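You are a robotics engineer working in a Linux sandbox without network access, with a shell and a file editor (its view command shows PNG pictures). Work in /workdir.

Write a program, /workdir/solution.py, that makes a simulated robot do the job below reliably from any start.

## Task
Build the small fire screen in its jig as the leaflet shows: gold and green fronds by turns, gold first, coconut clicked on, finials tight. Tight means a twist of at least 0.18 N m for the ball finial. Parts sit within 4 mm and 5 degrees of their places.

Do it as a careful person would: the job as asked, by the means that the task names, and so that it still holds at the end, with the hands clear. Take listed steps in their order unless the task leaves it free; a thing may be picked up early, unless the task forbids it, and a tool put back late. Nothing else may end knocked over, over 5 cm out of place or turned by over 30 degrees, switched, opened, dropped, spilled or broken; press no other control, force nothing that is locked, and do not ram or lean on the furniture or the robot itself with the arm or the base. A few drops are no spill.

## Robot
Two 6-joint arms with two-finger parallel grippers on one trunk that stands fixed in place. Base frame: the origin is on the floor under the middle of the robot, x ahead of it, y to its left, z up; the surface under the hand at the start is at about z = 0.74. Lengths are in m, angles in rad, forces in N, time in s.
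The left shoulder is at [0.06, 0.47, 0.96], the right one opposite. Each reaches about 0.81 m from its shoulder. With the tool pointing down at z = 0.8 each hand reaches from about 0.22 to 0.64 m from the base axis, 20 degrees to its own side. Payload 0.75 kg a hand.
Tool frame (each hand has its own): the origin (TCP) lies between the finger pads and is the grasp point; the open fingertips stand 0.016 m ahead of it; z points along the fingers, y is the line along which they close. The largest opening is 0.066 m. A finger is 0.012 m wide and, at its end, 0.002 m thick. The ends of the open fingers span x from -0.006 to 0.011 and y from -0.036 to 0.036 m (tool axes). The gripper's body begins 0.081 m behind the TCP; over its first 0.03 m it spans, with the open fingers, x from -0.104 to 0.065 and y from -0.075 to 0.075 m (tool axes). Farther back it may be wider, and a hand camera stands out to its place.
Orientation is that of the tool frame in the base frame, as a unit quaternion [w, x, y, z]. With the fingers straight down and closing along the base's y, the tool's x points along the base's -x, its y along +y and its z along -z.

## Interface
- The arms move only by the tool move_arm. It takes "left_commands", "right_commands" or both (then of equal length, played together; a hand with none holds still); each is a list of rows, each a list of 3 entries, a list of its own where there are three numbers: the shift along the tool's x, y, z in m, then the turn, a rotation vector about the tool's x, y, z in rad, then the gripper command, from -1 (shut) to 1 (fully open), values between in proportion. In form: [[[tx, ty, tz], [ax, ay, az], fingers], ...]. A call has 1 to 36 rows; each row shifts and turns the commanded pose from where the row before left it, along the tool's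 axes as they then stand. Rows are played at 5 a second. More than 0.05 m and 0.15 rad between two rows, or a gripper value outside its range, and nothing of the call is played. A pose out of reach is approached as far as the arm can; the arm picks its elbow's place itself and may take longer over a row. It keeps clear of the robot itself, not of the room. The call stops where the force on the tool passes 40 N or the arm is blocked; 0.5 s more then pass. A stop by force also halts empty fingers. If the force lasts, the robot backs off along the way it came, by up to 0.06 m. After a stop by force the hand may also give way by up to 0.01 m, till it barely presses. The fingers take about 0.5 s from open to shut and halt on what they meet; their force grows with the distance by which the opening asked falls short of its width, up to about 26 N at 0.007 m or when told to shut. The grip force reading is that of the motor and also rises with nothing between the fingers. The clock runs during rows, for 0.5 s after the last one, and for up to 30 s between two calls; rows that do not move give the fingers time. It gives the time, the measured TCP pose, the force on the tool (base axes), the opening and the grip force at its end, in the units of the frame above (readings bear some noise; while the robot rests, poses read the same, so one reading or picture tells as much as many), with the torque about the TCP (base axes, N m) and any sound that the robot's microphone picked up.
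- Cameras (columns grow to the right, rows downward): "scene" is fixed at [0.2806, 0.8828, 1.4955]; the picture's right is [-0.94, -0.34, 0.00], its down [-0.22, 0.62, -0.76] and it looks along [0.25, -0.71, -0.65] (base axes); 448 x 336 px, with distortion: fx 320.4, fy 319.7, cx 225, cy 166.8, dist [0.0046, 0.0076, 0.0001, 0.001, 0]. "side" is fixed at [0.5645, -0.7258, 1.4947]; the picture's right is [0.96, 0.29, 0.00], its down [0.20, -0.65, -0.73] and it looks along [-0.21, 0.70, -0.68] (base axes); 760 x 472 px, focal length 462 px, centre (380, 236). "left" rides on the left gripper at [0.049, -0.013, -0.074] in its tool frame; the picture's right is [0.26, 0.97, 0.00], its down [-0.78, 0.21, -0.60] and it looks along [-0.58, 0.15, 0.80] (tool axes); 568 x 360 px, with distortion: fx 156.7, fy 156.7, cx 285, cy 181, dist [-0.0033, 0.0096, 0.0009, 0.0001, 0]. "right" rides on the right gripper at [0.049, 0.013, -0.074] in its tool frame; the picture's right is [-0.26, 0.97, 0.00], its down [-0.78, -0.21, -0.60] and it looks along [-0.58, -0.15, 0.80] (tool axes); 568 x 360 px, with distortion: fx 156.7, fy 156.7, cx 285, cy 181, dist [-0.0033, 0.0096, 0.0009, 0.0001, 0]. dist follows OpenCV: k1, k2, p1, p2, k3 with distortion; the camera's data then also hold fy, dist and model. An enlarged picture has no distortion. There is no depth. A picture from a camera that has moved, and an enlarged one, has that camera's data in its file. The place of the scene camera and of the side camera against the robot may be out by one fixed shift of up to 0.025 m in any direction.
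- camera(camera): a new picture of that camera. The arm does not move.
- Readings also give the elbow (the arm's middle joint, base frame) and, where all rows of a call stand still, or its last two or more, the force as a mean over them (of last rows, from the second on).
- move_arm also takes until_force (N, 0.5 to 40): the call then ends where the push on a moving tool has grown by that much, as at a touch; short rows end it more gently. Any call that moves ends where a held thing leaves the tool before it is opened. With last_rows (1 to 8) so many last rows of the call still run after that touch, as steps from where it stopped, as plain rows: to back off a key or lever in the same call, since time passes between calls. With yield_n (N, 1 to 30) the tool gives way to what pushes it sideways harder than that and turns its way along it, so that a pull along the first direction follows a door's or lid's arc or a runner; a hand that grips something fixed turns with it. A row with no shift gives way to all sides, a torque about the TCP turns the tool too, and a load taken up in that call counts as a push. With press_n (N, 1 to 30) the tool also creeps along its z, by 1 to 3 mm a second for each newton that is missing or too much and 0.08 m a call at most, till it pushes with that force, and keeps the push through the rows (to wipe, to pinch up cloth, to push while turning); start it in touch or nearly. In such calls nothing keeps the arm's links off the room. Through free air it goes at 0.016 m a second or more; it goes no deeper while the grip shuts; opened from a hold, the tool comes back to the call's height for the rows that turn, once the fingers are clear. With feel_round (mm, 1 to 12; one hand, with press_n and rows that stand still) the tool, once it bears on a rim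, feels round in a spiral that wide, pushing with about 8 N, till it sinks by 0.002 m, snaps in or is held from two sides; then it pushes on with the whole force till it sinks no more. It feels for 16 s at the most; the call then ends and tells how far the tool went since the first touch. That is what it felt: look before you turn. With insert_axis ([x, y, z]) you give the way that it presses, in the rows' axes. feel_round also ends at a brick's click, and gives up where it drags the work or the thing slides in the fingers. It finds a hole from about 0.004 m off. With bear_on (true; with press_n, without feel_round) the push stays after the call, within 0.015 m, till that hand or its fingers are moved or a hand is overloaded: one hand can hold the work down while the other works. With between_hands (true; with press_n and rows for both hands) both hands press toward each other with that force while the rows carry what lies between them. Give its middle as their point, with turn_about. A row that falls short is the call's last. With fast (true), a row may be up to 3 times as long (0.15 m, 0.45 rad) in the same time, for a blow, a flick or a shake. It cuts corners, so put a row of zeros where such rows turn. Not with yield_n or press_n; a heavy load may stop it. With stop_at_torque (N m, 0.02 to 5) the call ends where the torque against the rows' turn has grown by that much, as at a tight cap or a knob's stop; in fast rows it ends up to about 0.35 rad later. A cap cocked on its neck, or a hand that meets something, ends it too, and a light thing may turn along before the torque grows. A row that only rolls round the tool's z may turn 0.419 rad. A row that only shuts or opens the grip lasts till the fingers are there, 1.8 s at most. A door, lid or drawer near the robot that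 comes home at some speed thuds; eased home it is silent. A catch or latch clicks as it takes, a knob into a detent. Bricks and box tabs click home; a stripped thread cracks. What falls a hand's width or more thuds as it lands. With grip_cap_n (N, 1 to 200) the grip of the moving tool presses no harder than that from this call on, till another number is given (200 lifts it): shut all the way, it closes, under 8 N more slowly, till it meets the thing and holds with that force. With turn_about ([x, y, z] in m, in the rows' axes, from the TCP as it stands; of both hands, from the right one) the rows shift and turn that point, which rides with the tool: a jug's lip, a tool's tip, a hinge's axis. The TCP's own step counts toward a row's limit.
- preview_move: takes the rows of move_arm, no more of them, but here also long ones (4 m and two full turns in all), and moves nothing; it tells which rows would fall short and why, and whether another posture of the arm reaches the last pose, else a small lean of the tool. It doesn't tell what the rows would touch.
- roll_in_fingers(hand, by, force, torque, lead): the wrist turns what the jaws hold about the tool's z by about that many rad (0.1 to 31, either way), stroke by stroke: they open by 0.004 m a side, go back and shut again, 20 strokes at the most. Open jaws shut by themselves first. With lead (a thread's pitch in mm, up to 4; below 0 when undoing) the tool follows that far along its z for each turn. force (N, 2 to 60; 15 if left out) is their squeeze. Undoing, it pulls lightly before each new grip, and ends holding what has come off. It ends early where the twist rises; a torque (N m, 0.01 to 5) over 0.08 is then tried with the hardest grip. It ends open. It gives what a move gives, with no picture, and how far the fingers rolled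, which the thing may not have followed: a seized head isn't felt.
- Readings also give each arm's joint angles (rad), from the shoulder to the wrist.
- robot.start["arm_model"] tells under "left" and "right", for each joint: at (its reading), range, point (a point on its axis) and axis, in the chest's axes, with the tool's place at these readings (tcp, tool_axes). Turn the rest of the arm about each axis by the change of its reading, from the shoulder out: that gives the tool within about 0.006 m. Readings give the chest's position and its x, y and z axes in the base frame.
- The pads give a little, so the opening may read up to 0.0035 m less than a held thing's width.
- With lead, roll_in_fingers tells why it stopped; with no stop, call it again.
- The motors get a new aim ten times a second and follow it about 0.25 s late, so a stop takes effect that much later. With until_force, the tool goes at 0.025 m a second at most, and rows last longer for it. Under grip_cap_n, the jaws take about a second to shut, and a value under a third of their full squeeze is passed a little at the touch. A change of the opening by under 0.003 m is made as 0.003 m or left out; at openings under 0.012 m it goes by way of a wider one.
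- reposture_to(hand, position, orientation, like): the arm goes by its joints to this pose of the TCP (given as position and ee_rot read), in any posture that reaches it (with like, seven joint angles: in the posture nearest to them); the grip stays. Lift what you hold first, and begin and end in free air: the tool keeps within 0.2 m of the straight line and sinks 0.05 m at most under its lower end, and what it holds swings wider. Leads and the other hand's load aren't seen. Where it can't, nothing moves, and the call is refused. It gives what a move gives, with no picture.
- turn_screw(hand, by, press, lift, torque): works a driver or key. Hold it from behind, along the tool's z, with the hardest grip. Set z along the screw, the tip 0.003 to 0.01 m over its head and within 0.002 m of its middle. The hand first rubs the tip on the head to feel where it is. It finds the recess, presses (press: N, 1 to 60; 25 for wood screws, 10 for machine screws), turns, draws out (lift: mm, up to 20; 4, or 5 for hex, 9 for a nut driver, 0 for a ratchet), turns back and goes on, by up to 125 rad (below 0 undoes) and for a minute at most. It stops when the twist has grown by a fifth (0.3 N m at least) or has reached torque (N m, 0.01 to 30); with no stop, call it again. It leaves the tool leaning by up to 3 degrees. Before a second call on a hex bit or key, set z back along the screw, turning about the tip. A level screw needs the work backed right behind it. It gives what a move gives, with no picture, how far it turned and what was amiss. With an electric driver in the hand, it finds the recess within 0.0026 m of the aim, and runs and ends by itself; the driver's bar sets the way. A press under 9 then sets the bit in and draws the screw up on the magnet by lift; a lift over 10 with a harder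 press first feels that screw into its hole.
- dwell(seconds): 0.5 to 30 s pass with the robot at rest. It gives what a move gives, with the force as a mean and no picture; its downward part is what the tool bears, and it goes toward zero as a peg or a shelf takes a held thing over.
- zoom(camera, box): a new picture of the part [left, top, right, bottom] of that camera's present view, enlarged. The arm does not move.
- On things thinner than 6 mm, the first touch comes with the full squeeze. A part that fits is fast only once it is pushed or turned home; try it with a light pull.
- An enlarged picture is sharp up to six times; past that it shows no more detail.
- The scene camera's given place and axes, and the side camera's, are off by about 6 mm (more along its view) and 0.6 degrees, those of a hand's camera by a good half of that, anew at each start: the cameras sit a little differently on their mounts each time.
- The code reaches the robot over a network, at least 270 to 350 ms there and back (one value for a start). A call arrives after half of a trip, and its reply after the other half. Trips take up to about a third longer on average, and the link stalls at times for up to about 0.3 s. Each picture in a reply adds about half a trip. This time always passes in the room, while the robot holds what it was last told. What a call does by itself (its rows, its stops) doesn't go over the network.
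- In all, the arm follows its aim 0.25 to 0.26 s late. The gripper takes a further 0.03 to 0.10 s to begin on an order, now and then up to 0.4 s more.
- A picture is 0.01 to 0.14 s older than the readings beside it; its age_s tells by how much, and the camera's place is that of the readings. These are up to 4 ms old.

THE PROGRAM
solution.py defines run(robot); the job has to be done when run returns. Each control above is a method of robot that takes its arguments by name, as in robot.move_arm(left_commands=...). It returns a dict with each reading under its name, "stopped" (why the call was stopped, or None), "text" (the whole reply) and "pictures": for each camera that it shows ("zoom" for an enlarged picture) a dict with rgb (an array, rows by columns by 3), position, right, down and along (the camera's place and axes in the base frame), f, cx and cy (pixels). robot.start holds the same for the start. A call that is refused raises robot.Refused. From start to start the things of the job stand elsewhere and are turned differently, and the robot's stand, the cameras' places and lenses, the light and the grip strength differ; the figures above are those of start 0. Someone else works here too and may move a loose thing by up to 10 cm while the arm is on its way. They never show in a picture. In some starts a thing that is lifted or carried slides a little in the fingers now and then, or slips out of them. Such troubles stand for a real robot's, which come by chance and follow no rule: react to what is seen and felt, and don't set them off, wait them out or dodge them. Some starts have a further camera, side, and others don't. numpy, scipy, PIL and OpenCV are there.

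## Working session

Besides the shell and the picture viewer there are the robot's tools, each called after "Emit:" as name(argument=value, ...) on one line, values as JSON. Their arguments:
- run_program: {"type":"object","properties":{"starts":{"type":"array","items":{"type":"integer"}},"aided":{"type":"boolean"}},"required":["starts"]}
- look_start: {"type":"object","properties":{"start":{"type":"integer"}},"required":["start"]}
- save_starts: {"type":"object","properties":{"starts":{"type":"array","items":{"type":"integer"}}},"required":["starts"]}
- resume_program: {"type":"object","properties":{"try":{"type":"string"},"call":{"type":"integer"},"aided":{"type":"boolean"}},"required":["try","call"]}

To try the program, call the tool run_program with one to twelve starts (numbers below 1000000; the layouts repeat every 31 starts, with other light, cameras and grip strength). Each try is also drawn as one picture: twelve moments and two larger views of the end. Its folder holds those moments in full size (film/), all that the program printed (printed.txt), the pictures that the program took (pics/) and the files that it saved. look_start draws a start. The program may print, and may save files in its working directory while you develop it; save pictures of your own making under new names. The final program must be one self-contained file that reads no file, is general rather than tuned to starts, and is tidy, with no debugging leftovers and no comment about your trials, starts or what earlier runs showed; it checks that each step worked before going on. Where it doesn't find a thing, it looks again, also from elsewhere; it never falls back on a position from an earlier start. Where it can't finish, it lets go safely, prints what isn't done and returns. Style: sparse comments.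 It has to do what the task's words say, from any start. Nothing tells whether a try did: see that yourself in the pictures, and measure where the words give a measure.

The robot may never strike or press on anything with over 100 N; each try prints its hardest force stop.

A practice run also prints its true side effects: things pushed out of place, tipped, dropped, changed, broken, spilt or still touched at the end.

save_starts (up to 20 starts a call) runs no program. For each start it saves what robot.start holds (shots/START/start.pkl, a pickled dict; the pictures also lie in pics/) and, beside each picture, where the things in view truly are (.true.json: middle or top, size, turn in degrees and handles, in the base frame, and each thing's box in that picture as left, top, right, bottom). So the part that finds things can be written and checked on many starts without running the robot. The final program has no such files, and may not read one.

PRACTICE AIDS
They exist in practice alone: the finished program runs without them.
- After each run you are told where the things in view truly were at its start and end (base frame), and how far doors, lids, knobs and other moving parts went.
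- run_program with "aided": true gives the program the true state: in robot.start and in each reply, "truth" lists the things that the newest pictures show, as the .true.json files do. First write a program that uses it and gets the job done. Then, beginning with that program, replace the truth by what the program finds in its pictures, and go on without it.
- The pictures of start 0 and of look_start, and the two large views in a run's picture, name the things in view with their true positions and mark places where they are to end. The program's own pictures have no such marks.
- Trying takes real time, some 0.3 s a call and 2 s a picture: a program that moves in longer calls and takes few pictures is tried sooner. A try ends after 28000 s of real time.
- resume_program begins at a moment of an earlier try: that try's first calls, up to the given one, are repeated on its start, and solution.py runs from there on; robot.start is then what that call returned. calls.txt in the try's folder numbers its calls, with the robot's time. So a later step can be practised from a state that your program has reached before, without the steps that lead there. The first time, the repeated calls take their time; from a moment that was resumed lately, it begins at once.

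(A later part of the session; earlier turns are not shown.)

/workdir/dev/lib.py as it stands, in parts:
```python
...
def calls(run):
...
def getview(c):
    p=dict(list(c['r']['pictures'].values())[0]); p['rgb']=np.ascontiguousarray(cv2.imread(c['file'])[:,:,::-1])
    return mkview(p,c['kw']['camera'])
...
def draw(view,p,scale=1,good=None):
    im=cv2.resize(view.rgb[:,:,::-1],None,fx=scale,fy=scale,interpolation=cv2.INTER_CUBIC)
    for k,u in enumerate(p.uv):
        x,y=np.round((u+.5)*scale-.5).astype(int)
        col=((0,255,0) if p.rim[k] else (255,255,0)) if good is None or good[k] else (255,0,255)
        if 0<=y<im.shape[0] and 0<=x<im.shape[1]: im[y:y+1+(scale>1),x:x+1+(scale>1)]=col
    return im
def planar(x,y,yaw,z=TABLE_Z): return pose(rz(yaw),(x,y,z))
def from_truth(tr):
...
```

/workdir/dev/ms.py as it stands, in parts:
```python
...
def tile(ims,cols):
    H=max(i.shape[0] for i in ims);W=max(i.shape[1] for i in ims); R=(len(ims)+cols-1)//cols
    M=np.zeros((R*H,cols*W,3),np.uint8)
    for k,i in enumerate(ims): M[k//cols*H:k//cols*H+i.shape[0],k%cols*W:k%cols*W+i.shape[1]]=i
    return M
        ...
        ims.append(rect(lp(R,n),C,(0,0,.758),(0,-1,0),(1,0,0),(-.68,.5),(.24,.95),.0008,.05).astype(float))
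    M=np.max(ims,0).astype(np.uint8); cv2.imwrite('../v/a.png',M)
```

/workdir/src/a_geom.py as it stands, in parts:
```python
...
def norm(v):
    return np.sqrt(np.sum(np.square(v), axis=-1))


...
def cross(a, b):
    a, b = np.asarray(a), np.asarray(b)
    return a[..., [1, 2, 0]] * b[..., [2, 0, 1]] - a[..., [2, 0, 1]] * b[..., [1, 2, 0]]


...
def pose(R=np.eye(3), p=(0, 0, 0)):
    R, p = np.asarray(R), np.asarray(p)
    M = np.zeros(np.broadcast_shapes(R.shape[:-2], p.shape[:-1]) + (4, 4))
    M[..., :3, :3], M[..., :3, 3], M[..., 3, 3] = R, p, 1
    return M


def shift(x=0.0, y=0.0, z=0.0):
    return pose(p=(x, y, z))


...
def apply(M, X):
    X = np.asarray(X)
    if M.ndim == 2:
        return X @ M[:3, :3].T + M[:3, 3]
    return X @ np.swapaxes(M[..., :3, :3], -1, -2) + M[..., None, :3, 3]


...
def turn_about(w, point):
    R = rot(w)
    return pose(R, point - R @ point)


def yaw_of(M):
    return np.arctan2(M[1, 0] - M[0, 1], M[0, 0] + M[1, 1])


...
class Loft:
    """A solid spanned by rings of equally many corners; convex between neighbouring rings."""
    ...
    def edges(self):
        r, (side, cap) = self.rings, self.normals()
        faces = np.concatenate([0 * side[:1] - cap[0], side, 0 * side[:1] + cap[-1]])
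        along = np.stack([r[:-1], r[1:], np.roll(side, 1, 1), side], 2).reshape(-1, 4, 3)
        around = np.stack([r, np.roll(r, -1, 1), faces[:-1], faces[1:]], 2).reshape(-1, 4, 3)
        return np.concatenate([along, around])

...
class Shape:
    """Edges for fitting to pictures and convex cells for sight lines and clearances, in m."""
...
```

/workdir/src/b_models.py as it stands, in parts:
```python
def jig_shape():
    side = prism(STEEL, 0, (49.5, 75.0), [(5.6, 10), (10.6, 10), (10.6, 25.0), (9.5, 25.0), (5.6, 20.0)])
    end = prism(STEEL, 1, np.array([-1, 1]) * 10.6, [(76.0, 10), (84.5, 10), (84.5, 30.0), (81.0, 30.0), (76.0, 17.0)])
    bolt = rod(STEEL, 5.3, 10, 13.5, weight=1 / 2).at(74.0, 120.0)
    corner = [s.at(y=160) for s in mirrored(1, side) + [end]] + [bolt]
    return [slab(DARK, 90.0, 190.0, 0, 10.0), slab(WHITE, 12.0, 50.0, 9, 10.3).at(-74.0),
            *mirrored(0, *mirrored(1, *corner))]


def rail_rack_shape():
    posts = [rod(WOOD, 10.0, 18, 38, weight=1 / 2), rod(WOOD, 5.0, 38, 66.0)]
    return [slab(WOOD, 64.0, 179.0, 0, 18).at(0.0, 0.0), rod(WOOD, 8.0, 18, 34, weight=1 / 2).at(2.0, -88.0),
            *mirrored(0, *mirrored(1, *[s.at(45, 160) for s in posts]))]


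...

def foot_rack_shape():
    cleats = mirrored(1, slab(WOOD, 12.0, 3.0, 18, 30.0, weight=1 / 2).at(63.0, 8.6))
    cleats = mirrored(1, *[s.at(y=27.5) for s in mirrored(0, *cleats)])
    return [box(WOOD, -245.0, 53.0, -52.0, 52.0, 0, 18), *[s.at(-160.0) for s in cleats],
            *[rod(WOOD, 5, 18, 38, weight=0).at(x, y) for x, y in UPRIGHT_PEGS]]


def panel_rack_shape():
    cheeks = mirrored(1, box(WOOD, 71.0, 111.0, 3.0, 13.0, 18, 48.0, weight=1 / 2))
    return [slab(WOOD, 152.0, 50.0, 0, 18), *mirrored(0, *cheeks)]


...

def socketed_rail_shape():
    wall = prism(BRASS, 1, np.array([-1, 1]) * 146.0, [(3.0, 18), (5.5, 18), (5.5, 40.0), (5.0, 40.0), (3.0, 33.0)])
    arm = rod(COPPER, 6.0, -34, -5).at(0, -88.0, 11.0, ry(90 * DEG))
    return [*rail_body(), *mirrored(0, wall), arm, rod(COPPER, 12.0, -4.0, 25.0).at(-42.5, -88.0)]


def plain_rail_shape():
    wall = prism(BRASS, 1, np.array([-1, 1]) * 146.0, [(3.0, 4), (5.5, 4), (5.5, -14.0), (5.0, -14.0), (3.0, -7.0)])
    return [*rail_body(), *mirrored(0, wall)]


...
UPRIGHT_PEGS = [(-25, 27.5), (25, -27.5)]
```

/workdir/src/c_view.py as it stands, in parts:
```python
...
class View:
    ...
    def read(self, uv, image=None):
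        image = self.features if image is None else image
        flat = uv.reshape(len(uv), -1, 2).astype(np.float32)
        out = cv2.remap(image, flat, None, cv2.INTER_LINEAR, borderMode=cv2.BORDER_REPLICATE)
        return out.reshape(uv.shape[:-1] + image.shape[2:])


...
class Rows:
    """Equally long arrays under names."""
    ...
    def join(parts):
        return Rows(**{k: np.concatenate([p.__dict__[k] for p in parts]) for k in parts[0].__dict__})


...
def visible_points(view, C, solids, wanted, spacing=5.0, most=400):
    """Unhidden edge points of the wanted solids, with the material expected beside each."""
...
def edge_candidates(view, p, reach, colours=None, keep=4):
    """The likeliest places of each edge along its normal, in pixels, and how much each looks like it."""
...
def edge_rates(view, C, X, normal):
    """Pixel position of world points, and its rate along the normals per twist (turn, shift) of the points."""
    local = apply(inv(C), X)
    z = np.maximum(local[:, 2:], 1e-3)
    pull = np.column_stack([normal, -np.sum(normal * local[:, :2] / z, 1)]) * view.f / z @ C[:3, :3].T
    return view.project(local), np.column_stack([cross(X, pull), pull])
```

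View /workdir/v/a.png

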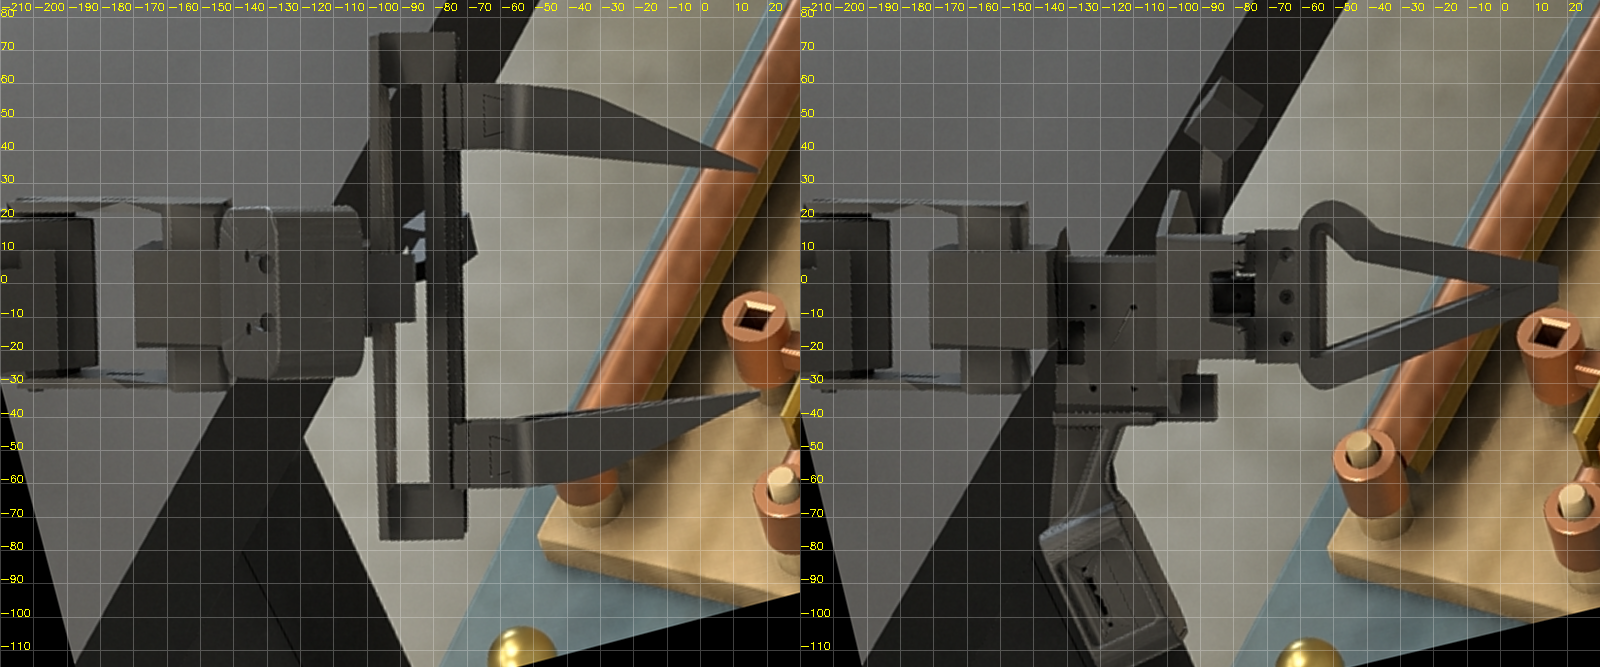

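View /workdir/v/b.png

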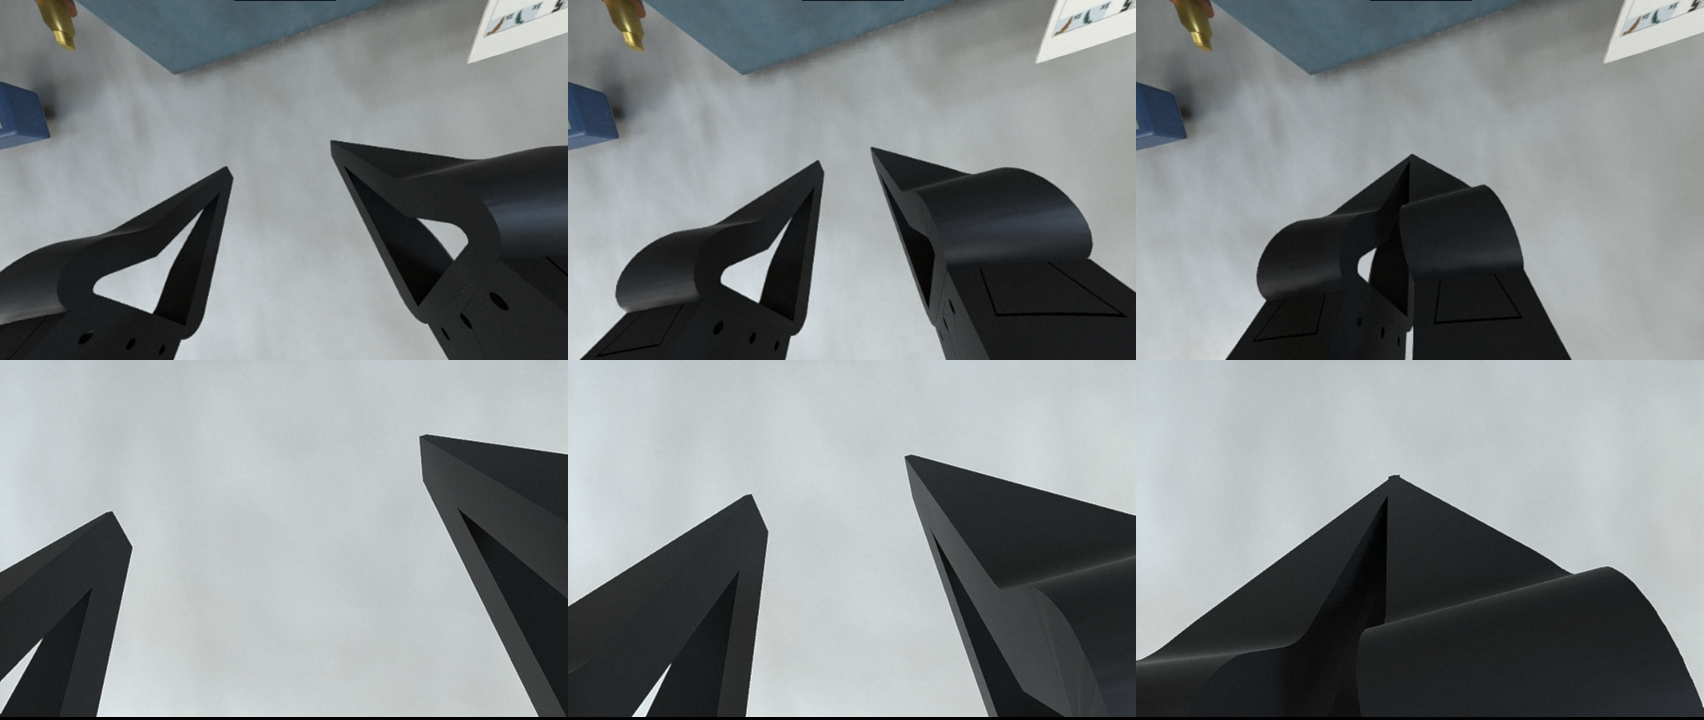

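```bash
cd /workdir/src; cat >> b_models.py <<'E'


def finger_shape():
    def level(z, x0, x1, y1):
        y0 = (16 - z) / 10
        return [(x0, y0, z), (x1, y0, z), (x1, y1, z), (x0, y1, z)]
    knuckle = level(-36, -19.5, 18.0, 24.0)
    return [Loft([level(16, 0.0, 17 / 2, 1.0), knuckle], ROBOT),
            Loft([knuckle, level(-43, -24, 26, 27), level(-51, -29, 29, 28), level(-60, -28, 24, 28)], ROBOT, 0),
            box(ROBOT, -22, 20, 5, 29, -75, -58, 0)]


def palm_shape():
    return [box(ROBOT, -21, 21, -76, 76, -104, -73, 0), box(ROBOT, -40, 31, -26, 26, -135, -85, 0),
            box(ROBOT, -112, -62, -25, 25, -140, -95, 0), box(ROBOT, -62, -40, -13, 13, -135, -112, 0),
            rod(ROBOT, 38, -225, -135, n=8, weight=0)]
E
cat > d_fit.py <<'E'
STRAY = 0.05


def edge_support(miss, score, sigma):
    return score * np.exp(-0.5 * np.minimum((miss / sigma[:, None]) ** 2, 40))


def climb(J, offset, score, weight, noise, starts, widths):
    """Expectation maximisation over edge candidates from several starts; unknowns have a unit prior."""
    z, eye = starts, np.eye(J.shape[1])
    for width in widths:
        sigma = np.hypot(noise, width)
        like = edge_support(offset - (z @ J.T)[..., None], score, 1.6 * sigma)
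        like /= like.sum(-1, keepdims=True) + STRAY
        gain = weight / sigma ** 2
        H = (J.T * (gain * like.sum(-1))[:, None]) @ J + eye
        z = np.linalg.solve(H, ((gain * np.sum(like * offset, -1)) @ J)[..., None])[..., 0]
    like = edge_support(offset - (z @ J.T)[..., None], score, 1.6 * sigma).sum(-1)
    merit = np.log1p(like / STRAY) @ weight - 0.5 * np.sum(z * z, 1)
    best = np.argmax(merit)
    return z[best], H[best], like[best]


def search(J, offset, score, weight, noise, rng, tries=24):
    """The likeliest unknowns, sought from many starts along the few directions that move the edges most."""
    power, modes = np.linalg.eigh(J.T @ J / len(J))
    modes = modes[:, power > 0.1][:, -9:]
    if modes.shape[1] == 0:
        return np.zeros(J.shape[1])
    step = max(1, len(J) // 400)
    J, offset, score, weight, noise = (v[::step] for v in (J, offset, score, weight * step, noise))
    K = J @ modes
    spread = norm(K)
    rest = np.sqrt(np.maximum(norm(J) ** 2 - spread ** 2, 0))
    starts = rng.normal(size=(tries, modes.shape[1])) * (np.arange(tries) > 0)[:, None]
    widths = [spread * k for k in (0.3, 0.25, 0.2, 0.14, 0.1, 0.07, 0.04, 0.03)]
    return modes @ climb(K, offset, score, weight, np.hypot(noise, rest), starts, widths)[0]
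E
cd ../dev; cat > ba.py <<'E'
"offline fit of cameras, poses and model dimensions"
from lib import *
import lib, inspect
SRC='/workdir/src/b_models.py'
FL=re.compile(r'(?<![\w.])\d+\.\d+')
class Model:
    def __init__(s,name):
        s.name=name; txt=open(SRC).read(); s.txt=re.search(r'def '+name+r'_shape\(\):\n(?:(?:    .*)?\n)+',txt).group(0)
        s.th=np.array([float(x) for x in FL.findall(s.txt)]); s.th0=s.th.copy()
        k=iter(range(999)); code=FL.sub(lambda m:f'TH[{next(k)}]',s.txt).replace('_shape()','_shape(TH)',1)
        g=dict(vars(lib)); exec(code,g); s.fn=g[name+'_shape']; s.build()
    def build(s):
        s.shape=Shape(s.fn(s.th)); E=lambda th:np.concatenate([l.edges()[:,:2] for l in s.fn(th)])*MM
        e0=E(s.th); s.D=np.array([(E(s.th+d*.01)-e0)/.01 for d in np.eye(len(s.th))]).reshape((len(s.th),)+e0.shape)
    def save(s):
        k=iter(s.th); new=FL.sub(lambda m:f'{next(k):.1f}',s.txt).replace('--',''); t=open(SRC).read(); open(SRC,'w').write(t.replace(s.txt,new)); s.txt=new
MODELS={}
def model(n):
    if n not in MODELS: MODELS[n]=Model(n)
    return MODELS[n]
class Node:
    def __init__(s,name,local,sig,parent=None,mod=None,shape=None,pivot=(0,0,0)):
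        s.name,s.local,s.sig,s.parent,s.mod,s._shape,s.pivot=name,local,np.array(sig,float)*([DEG]*3+[MM]*3),parent,mod and model(mod),shape,np.array(pivot,float); s.x=np.zeros(6)
    @property
    def shape(s): return s.mod.shape if s.mod else s._shape
    @property
    def M(s):
        L=s.local@turn_about(s.x[:3],s.pivot)@pose(p=s.x[3:]); return s.parent.M@L if s.parent else L
    def tw(s):
        M=s.M;R=M[:3,:3]; c=apply(M,s.pivot); Rw=R*np.linalg.det(R); return np.block([[Rw,0*R],[cross(c,Rw.T).T,R]])
    def chain(s): return [s]+(s.parent.chain() if s.parent else [])
    def rebase(s,k=1): s.local=s.local@turn_about(s.x[:3],s.pivot)@pose(p=s.x[3:]); s.x=np.zeros(6); s.sig=s.sig*k
rng=np.random.default_rng(0)
COL=[None]
def gather(obs,reach,most=400,spacing=5):
    out=[]
    for v,cam,nodes in obs:
        C=cam.M; sol=[(n.shape,n.M,-.15*MM if (n.shape.weight>0).any() else 1.5*MM) for n in nodes]
        p=visible_points(v,C,sol,[k for k,n in enumerate(nodes) if n.mod and not getattr(n,'off',0)],spacing,most)
        if len(p)==0: out.append(None); continue
        p.offset,p.score=edge_candidates(v,p,reach,getattr(v,'colours',None))
        p.J=edge_rates(v,C,apply(C,p.local),p.normal)[1]
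        p.noise=np.hypot(.4,.2*MM*v.f/p.local[:,2]); p.w=p.weight*np.minimum(p.span/10,1)*np.where(p.rim,1,.5)
        out.append(p)
    return out
def solve(obs,reach,widths,params=False,coarse=False,free=None,psig=1.5,tries=24,**kw):
    P=gather(obs,reach,**kw); idx={};n=0
    for (v,cam,nodes),p in zip(obs,P):
        if p is None: continue
        for b in [cam]+[nodes[k] for k in set(p.solid)]:
            for a in b.chain():
                if a not in idx and (free is None or a in free) and a.sig.any(): m=np.flatnonzero(a.sig); idx[a]=(np.arange(n,n+len(m)),m);n+=len(m)
            if params and b.mod and b.mod not in idx and (params is True or b.mod.name in params): idx[b.mod]=(np.arange(n,n+len(b.mod.th)),None);n+=len(b.mod.th)
    z0=np.zeros(n)
    for a,(i,m) in idx.items(): z0[i]=(a.th-a.th0)/psig if m is None else a.x[m]/a.sig[m]
    Js=[]
    for (v,cam,nodes),p in zip(obs,P):
        if p is None: continue
        J=np.zeros((len(p),n))
        for a in cam.chain():
            if a in idx: i,m=idx[a]; J[:,i]-=(p.J@a.tw()*a.sig)[:,m]
        for k in set(p.solid):
            r=np.flatnonzero(p.solid==k); b=nodes[k]
            for a in b.chain():
                if a in idx: i,m=idx[a]; J[np.ix_(r,i)]+=(p.J[r]@a.tw()*a.sig)[:,m]
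            if b.mod in idx and len(b.mod.th):
                D=b.mod.D[:,p.edge[r]]; t=p.t[r][:,None]; d=(D[:,:,0]*(1-t)+D[:,:,1]*t)@b.M[:3,:3].T
                J[np.ix_(r,idx[b.mod][0])]=(d*p.J[r,3:]).sum(-1).T*psig
        cols=np.flatnonzero(J.any(0)); Js.append((p,J[:,cols],cols,p.offset+(J@z0)[:,None]))
    if not Js: return P
    z=z0
    if coarse:
        J=np.zeros((sum(len(j[0]) for j in Js),n));r=0
        for p,j,c,_ in Js: J[r:r+len(p),c]=j; r+=len(p)
        A=Rows.join([j[0] for j in Js]); z=search(J,np.concatenate([j[3] for j in Js]),A.score,A.w,A.noise,rng,tries)
    for wd in widths:
        H=np.eye(n);g=np.zeros(n)
        for p,J,c,off in Js:
            sg=np.hypot(p.noise,wd); like=edge_support(off-(J@z[c])[:,None],p.score,1.6*sg); p.like=like.sum(-1); like=like/(p.like[:,None]+STRAY)
            gain=p.w/sg**2; H[np.ix_(c,c)]+=(J.T*(gain*like.sum(-1)))@J; g[c]+=(gain*(like*off).sum(-1))@J
        z=np.linalg.solve(H,g)
    for a,(i,m) in idx.items():
        if m is None: a.th=a.th0+z[i]*psig; a.build()
        else: a.x[m]=z[i]*a.sig[m]
    if len(widths):
        S=np.sqrt(np.diag(np.linalg.inv(H)))
        for a,(i,m) in idx.items():
            if m is not None: a.sd=np.zeros(6); a.sd[m]=S[i]*a.sig[m]
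    return P
def scene_nodes(tr,jig):
    N={k:Node(k,M,[0,0,1,4,4,0],mod=k) for k,M in from_truth(tr).items()}
    N['jig']=Node('jig',planar(*jig,0),[0,0,1,10,10,0],mod='jig')
    N['rail_rack'].sig[3:5]=.4*MM; N['foot_rack'].sig[3:5]=.3*MM
    N['sr']=Node('sr',shift(.045,0,.038),[0,0,.1,.2,.2,0],N['rail_rack'],'socketed_rail')
    N['pr']=Node('pr',shift(-.045,0,.038),[0,0,.1,.2,.2,0],N['rail_rack'],'plain_rail')
    for k,(x,y) in enumerate(UPRIGHT_PEGS): N[f'u{k}']=Node('u',shift(x*MM,y*MM,.018),[.1,.1,0,.2,.2,0],N['foot_rack'],'upright')
    N['panel']=Node('panel',shift(0,0,.018),[2,0,.3,1,1,0],N['panel_rack'],'panel')
    return N
def report(obs,P):
    st={}
    for (v,c,nodes),p in zip(obs,P):
        if p is not None:
            for k in set(p.solid): st.setdefault(nodes[k].name,[]).extend(p.like[(p.solid==k)&p.rim]>.15)
    return {k:round(float(np.mean(x)),2) for k,x in st.items() if len(x)}
def show(obs,P,fn,cols=2,scale=1): cv2.imwrite(fn,tile([draw(o[0],p,scale,p.like>.15) for o,p in zip(obs,P) if p is not None],cols))
JIG={0:(.535,.11),6:(.535,.11),12:(.535,.125),13:(.535,.16),1:(.585,.03),2:(.535,.01),3:(.53,.11)}
def fixed_run(s,run=None):
    cs=calls(run or f'005_start{s}'); N=scene_nodes(cs[0]['r']['truth'],JIG[s]); cams={};obs=[]; nodes=list(N.values())
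    for c in cs:
        if 'file' in c and c['kw']['camera'] in('side','scene'):
            v=getview(c); cam=cams.setdefault(v.camera,Node(v.camera,v.told,[.6]*3+[15]*3)); obs.append((v,cam,nodes)); v.wide=c['name']=='camera'
    wide=[o for o in obs if o[0].wide]
    N['jig'].off=1
    for o in wide:
        solve([o],16,[1,.5],coarse=True,free=[o[1]],tries=60); solve([o],6,[1,.5],free=[o[1]])
    N['jig'].off=0
    for k in N:
        if N[k].parent is None:
            for n in nodes: n.off=n is not N[k]
            solve(wide,16,[1,.5],coarse=True,free=[N[k]])
    for n in nodes: n.off=0
    solve(wide,6,[1,.5,0]); obs=[o for o in obs if not o[0].wide]
    solve(obs,12,[3,2,1,1]); P=solve(obs,8,[1,.5,0]); print(s,report(obs,P),N['jig'].M[:2,3].round(4),round(yaw_of(N['jig'].M)/DEG,2))
    return N,obs,cs
E
cat > t1.py <<'E'
from ba import *
np.set_printoptions(suppress=True,linewidth=200)
R={s:fixed_run(s) for s in (0,6,12,13,1,2)}
obs=sum([r[1] for r in R.values()],[])
for w in ([4,3],[3,2],[2,1],[1,0],[0,0]): P=solve(obs,14,w,params=True)
print(report(obs,P))
for m in MODELS.values(): print(m.name,m.th.round(1),(m.th-m.th0).round(1))
for s,r in R.items(): print(s,report(r[1],solve(r[1],6,[0])))
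o=[R[0][1][k] for k in (0,2,3,9,14,26)]; show(o,solve(o,6,[0]),'../v/a.png')
pickle.dump({k:m.th for k,m in MODELS.items()},open('th.pkl','wb'))
E
rm -f ../v/*; time python3 t1.py
```

```text
0 {'rail_rack': 0.76, 'jig': 0.66, 'sr': 0.78, 'pr': 0.69, 'gold_rack': 0.76, 'panel_rack': 0.7, 'green_rack': 0.61, 'u': 0.91, 'foot_rack': 0.7, 'panel': 0.9} [0.536  0.1103] -0.22
6 {'rail_rack': 0.65, 'green_rack': 0.7, 'foot_rack': 0.6, 'jig': 0.66, 'sr': 0.76, 'pr': 0.58, 'gold_rack': 0.67, 'u': 0.95, 'panel': 0.96, 'panel_rack': 0.59} [0.5351 0.1098] -0.16
12 {'rail_rack': 0.77, 'jig': 0.69, 'sr': 0.74, 'pr': 0.72, 'gold_rack': 0.76, 'panel_rack': 0.69, 'green_rack': 0.54, 'u': 0.9, 'foot_rack': 0.76, 'panel': 0.86} [0.5358 0.1101] -0.03
13 {'rail_rack': 0.71, 'jig': 0.68, 'sr': 0.7, 'pr': 0.64, 'gold_rack': 0.74, 'panel_rack': 0.41, 'panel': 0.9, 'green_rack': 0.54, 'u': 0.92, 'foot_rack': 0.77} [0.5368 0.1605] -0.08
1 {'rail_rack': 0.78, 'green_rack': 0.7, 'foot_rack': 0.7, 'jig': 0.59, 'sr': 0.51, 'pr': 0.61, 'u': 0.92, 'gold_rack': 0.62, 'panel_rack': 0.46, 'panel': 0.78} [0.5846 0.0116] 0.03
2 {'rail_rack': 0.88, 'gold_rack': 0.74, 'green_rack': 0.68, 'foot_rack': 0.74, 'jig': 0.77, 'sr': 0.84, 'pr': 0.9, 'u': 0.89, 'panel_rack': 0.67, 'panel': 0.95} [0.5343 0.0104] 0.08
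{'rail_rack': 0.89, 'jig': 0.86, 'sr': 0.78, 'pr': 0.7, 'gold_rack': 0.78, 'panel_rack': 0.87, 'green_rack': 0.75, 'u': 0.95, 'foot_rack': 0.87, 'panel': 0.92}
rail_rack [ 10.8   5.3  67.7  62.6 179.   -0.3   0.4   8.8   3.1  87.8] [ 0.8  0.3  1.7 -1.4  0.  -0.3  0.4  0.8  1.1 -0.2]
gold_rack [192.6 126.8  18.7 119.3  11.4  11.3  40.1 168.2  30.3] [-0.4  0.8 -0.3  2.3 -0.6 -0.7 -3.9  0.2  0.3]
green_rack [122.5 126.9 119.5  18.8] [-0.5  2.9  2.5 -0.2]
foot_rack [ 12.7   3.2  31.8  63.1   8.3  27.5 249.8  54.6  52.   51.8 160.2] [ 0.7  0.2  1.8  0.1 -0.3  0.   4.8  1.6 -0.  -0.2  0.2]
panel_rack [ 70.4 109.9   1.4  15.3  54.4 154.7  44.3] [-0.6 -1.1 -1.6  2.3  6.4  2.7 -5.7]
jig [ 50.1  76.1   4.2  11.3  10.9  28.9   9.1  30.6   4.3  25.1  11.1  78.4  85.1  85.1  28.9  81.   28.8  76.3  17.9   5.6  13.8  74.  120.1  89.7 189.7   9.3  11.   49.5  10.4  74.1] [ 0.6  1.1 -1.4  0.7  0.3  3.9 -0.4  5.6 -1.3  5.1  0.5  2.4  0.6  0.6 -1.1 -0.  -1.2  0.3  0.9  0.3  0.3  0.   0.1 -0.3 -0.3 -0.7 -1.  -0.5  0.1  0.1]
socketed_rail [141.8   3.9   4.3   5.9  41.9   6.1  41.3   4.1  33.4   4.2  85.6  13.7  12.3   2.7  27.6  42.4  87.1] [-4.2  0.9 -1.2  0.4  1.9  1.1  1.3  1.1  0.4 -1.8 -2.4  2.7  0.3 -1.3  2.6 -0.1 -0.9]
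plain_rail [148.1   3.    8.6   4.6  13.7   5.5  16.    4.5   6.7] [ 2.1  0.   3.1 -0.9 -0.3  0.5  2.   1.5 -0.3]
upright [  6.6   3.9  10.8 202.3 221.7   4.  228.2 236.1   3.1] [ 0.1 -0.1 -0.2 -1.7  0.7 -0.5  3.2  3.1  0.3]
panel [2.4 6.9] [ 0.1 -1.1]
0 {'rail_rack': 0.95, 'jig': 0.9, 'sr': 0.86, 'pr': 0.72, 'gold_rack': 0.8, 'panel_rack': 0.95, 'green_rack': 0.8, 'u': 0.98, 'foot_rack': 0.87, 'panel': 0.97}
6 {'rail_rack': 0.78, 'green_rack': 0.75, 'foot_rack': 0.86, 'jig': 0.88, 'sr': 0.8, 'pr': 0.64, 'gold_rack': 0.74, 'u': 0.94, 'panel': 0.92, 'panel_rack': 0.73}
12 {'rail_rack': 0.95, 'jig': 0.9, 'sr': 0.85, 'pr': 0.81, 'gold_rack': 0.8, 'panel_rack': 0.93, 'green_rack': 0.75, 'u': 0.98, 'foot_rack': 0.93, 'panel': 0.96}
13 {'rail_rack': 0.91, 'jig': 0.88, 'sr': 0.83, 'pr': 0.69, 'gold_rack': 0.8, 'panel_rack': 0.86, 'panel': 0.93, 'green_rack': 0.75, 'u': 0.98, 'foot_rack': 0.93}
1 {'rail_rack': 0.81, 'green_rack': 0.7, 'foot_rack': 0.8, 'jig': 0.72, 'sr': 0.63, 'pr': 0.67, 'u': 0.92, 'gold_rack': 0.64, 'panel_rack': 0.55, 'panel': 0.78}
2 {'rail_rack': 0.88, 'gold_rack': 0.77, 'green_rack': 0.72, 'foot_rack': 0.79, 'jig': 0.81, 'sr': 0.9, 'pr': 0.93, 'u': 0.95, 'panel_rack': 0.91, 'panel': 0.95}
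real	0m24.619s
user	0m22.954s
sys	0m1.108s
```

View /workdir/v/a.png

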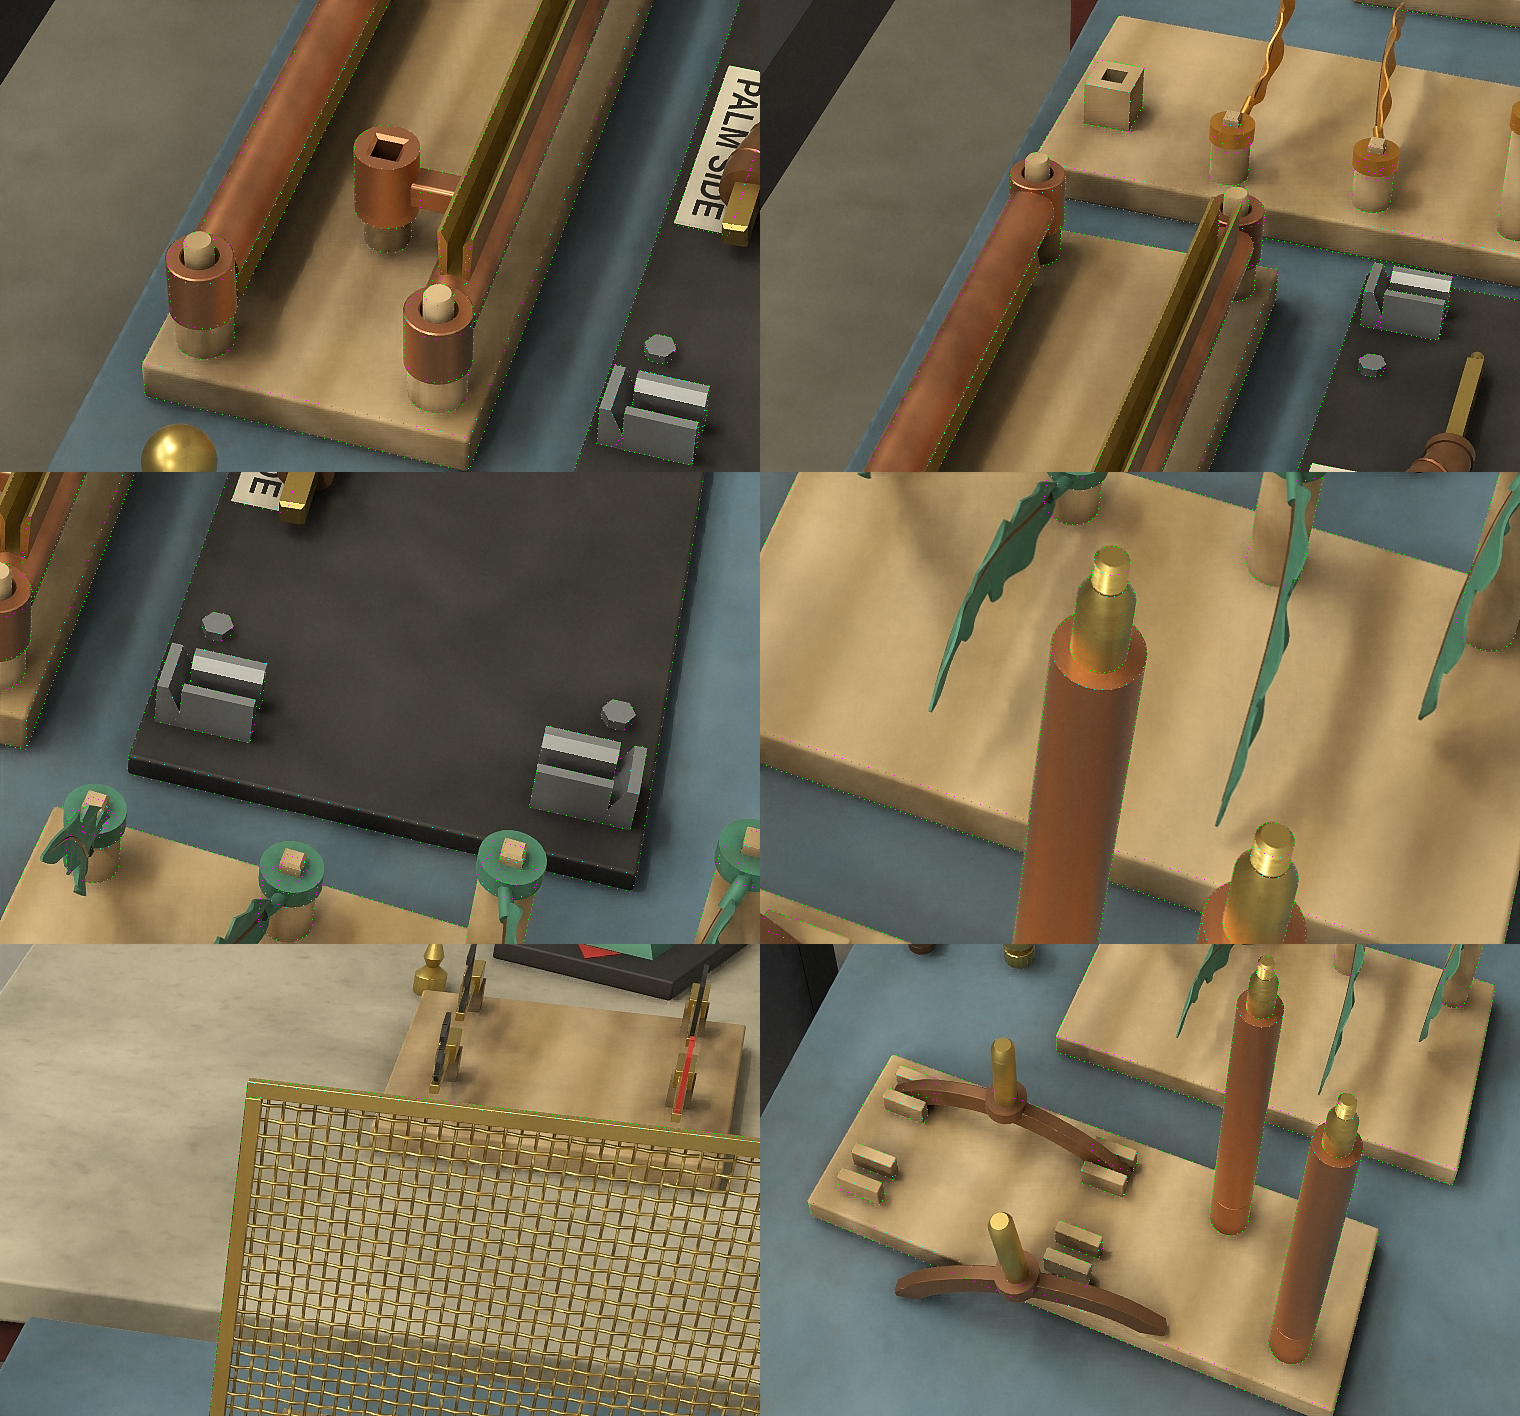

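```bash
cd /workdir && ls -la . src dev runs && wc -l src/*.py dev/*.py
```

```text
.:
total 48
drwxr-xr-x  9 agent agent 4096 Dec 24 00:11 .
drwxr-xr-x 22 root  root  4096 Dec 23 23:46 ..
drwxr-xr-x  3 agent agent 4096 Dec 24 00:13 dev
-rw-r--r--  1 agent agent  655 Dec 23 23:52 mont.py
drwxr-xr-x  2 agent agent 4096 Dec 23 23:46 pics
drwxr-xr-x 15 agent agent 4096 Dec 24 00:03 runs
drwxr-xr-x 42 agent agent 4096 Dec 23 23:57 shots
-rw-r--r--  1 agent agent   65 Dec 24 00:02 solution.py
drwxr-xr-x  2 agent agent 4096 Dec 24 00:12 src
drwxr-xr-x  3 agent agent 4096 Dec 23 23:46 start0
-rw-r--r--  1 agent agent  557 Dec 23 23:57 tr.py
drwxr-xr-x  2 agent agent 4096 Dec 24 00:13 v

dev:
total 48
drwxr-xr-x 3 agent agent 4096 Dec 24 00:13 .
drwxr-xr-x 9 agent agent 4096 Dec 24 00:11 ..
drwxr-xr-x 2 agent agent 4096 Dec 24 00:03 __pycache__
-rw-r--r-- 1 agent agent 7034 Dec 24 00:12 ba.py
-rw-r--r-- 1 agent agent 3172 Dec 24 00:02 e1.py
-rw-r--r-- 1 agent agent 5237 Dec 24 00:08 ex.py
-rw-r--r-- 1 agent agent 2321 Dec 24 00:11 lib.py
-rw-r--r-- 1 agent agent 3276 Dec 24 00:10 ms.py
-rw-r--r-- 1 agent agent  525 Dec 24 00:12 t1.py
-rw-r--r-- 1 agent agent 1401 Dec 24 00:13 th.pkl

runs:
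total 60
drwxr-xr-x 15 agent agent 4096 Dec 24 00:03 .
drwxr-xr-x  9 agent agent 4096 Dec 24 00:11 ..
drwxr-xr-x  4 agent agent 4096 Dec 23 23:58 003_start4
drwxr-xr-x  4 agent agent 4096 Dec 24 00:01 004_start0
drwxr-xr-x  4 agent agent 4096 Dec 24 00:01 004_start1
drwxr-xr-x  4 agent agent 4096 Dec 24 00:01 004_start2
drwxr-xr-x  4 agent agent 4096 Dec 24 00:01 004_start3
drwxr-xr-x  4 agent agent 4096 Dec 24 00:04 005_start0
drwxr-xr-x  4 agent agent 4096 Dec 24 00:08 005_start1
drwxr-xr-x  4 agent agent 4096 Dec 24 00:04 005_start12
drwxr-xr-x  4 agent agent 4096 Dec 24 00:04 005_start13
drwxr-xr-x  4 agent agent 4096 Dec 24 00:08 005_start2
drwxr-xr-x  4 agent agent 4096 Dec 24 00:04 005_start3
drwxr-xr-x  4 agent agent 4096 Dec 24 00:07 005_start5
drwxr-xr-x  4 agent agent 4096 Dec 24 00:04 005_start6

src:
total 36
drwxr-xr-x 2 agent agent 4096 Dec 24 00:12 .
drwxr-xr-x 9 agent agent 4096 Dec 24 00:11 ..
-rw-r--r-- 1 agent agent 8588 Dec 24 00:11 a_geom.py
-rw-r--r-- 1 agent agent 4069 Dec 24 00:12 b_models.py
-rw-r--r-- 1 agent agent 6618 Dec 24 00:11 c_view.py
-rw-r--r-- 1 agent agent 1767 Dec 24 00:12 d_fit.py
  242 src/a_geom.py
   98 src/b_models.py
  137 src/c_view.py
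   37 src/d_fit.py
  124 dev/ba.py
   75 dev/e1.py
   97 dev/ex.py
   46 dev/lib.py
   49 dev/ms.py
   10 dev/t1.py
  915 total
```

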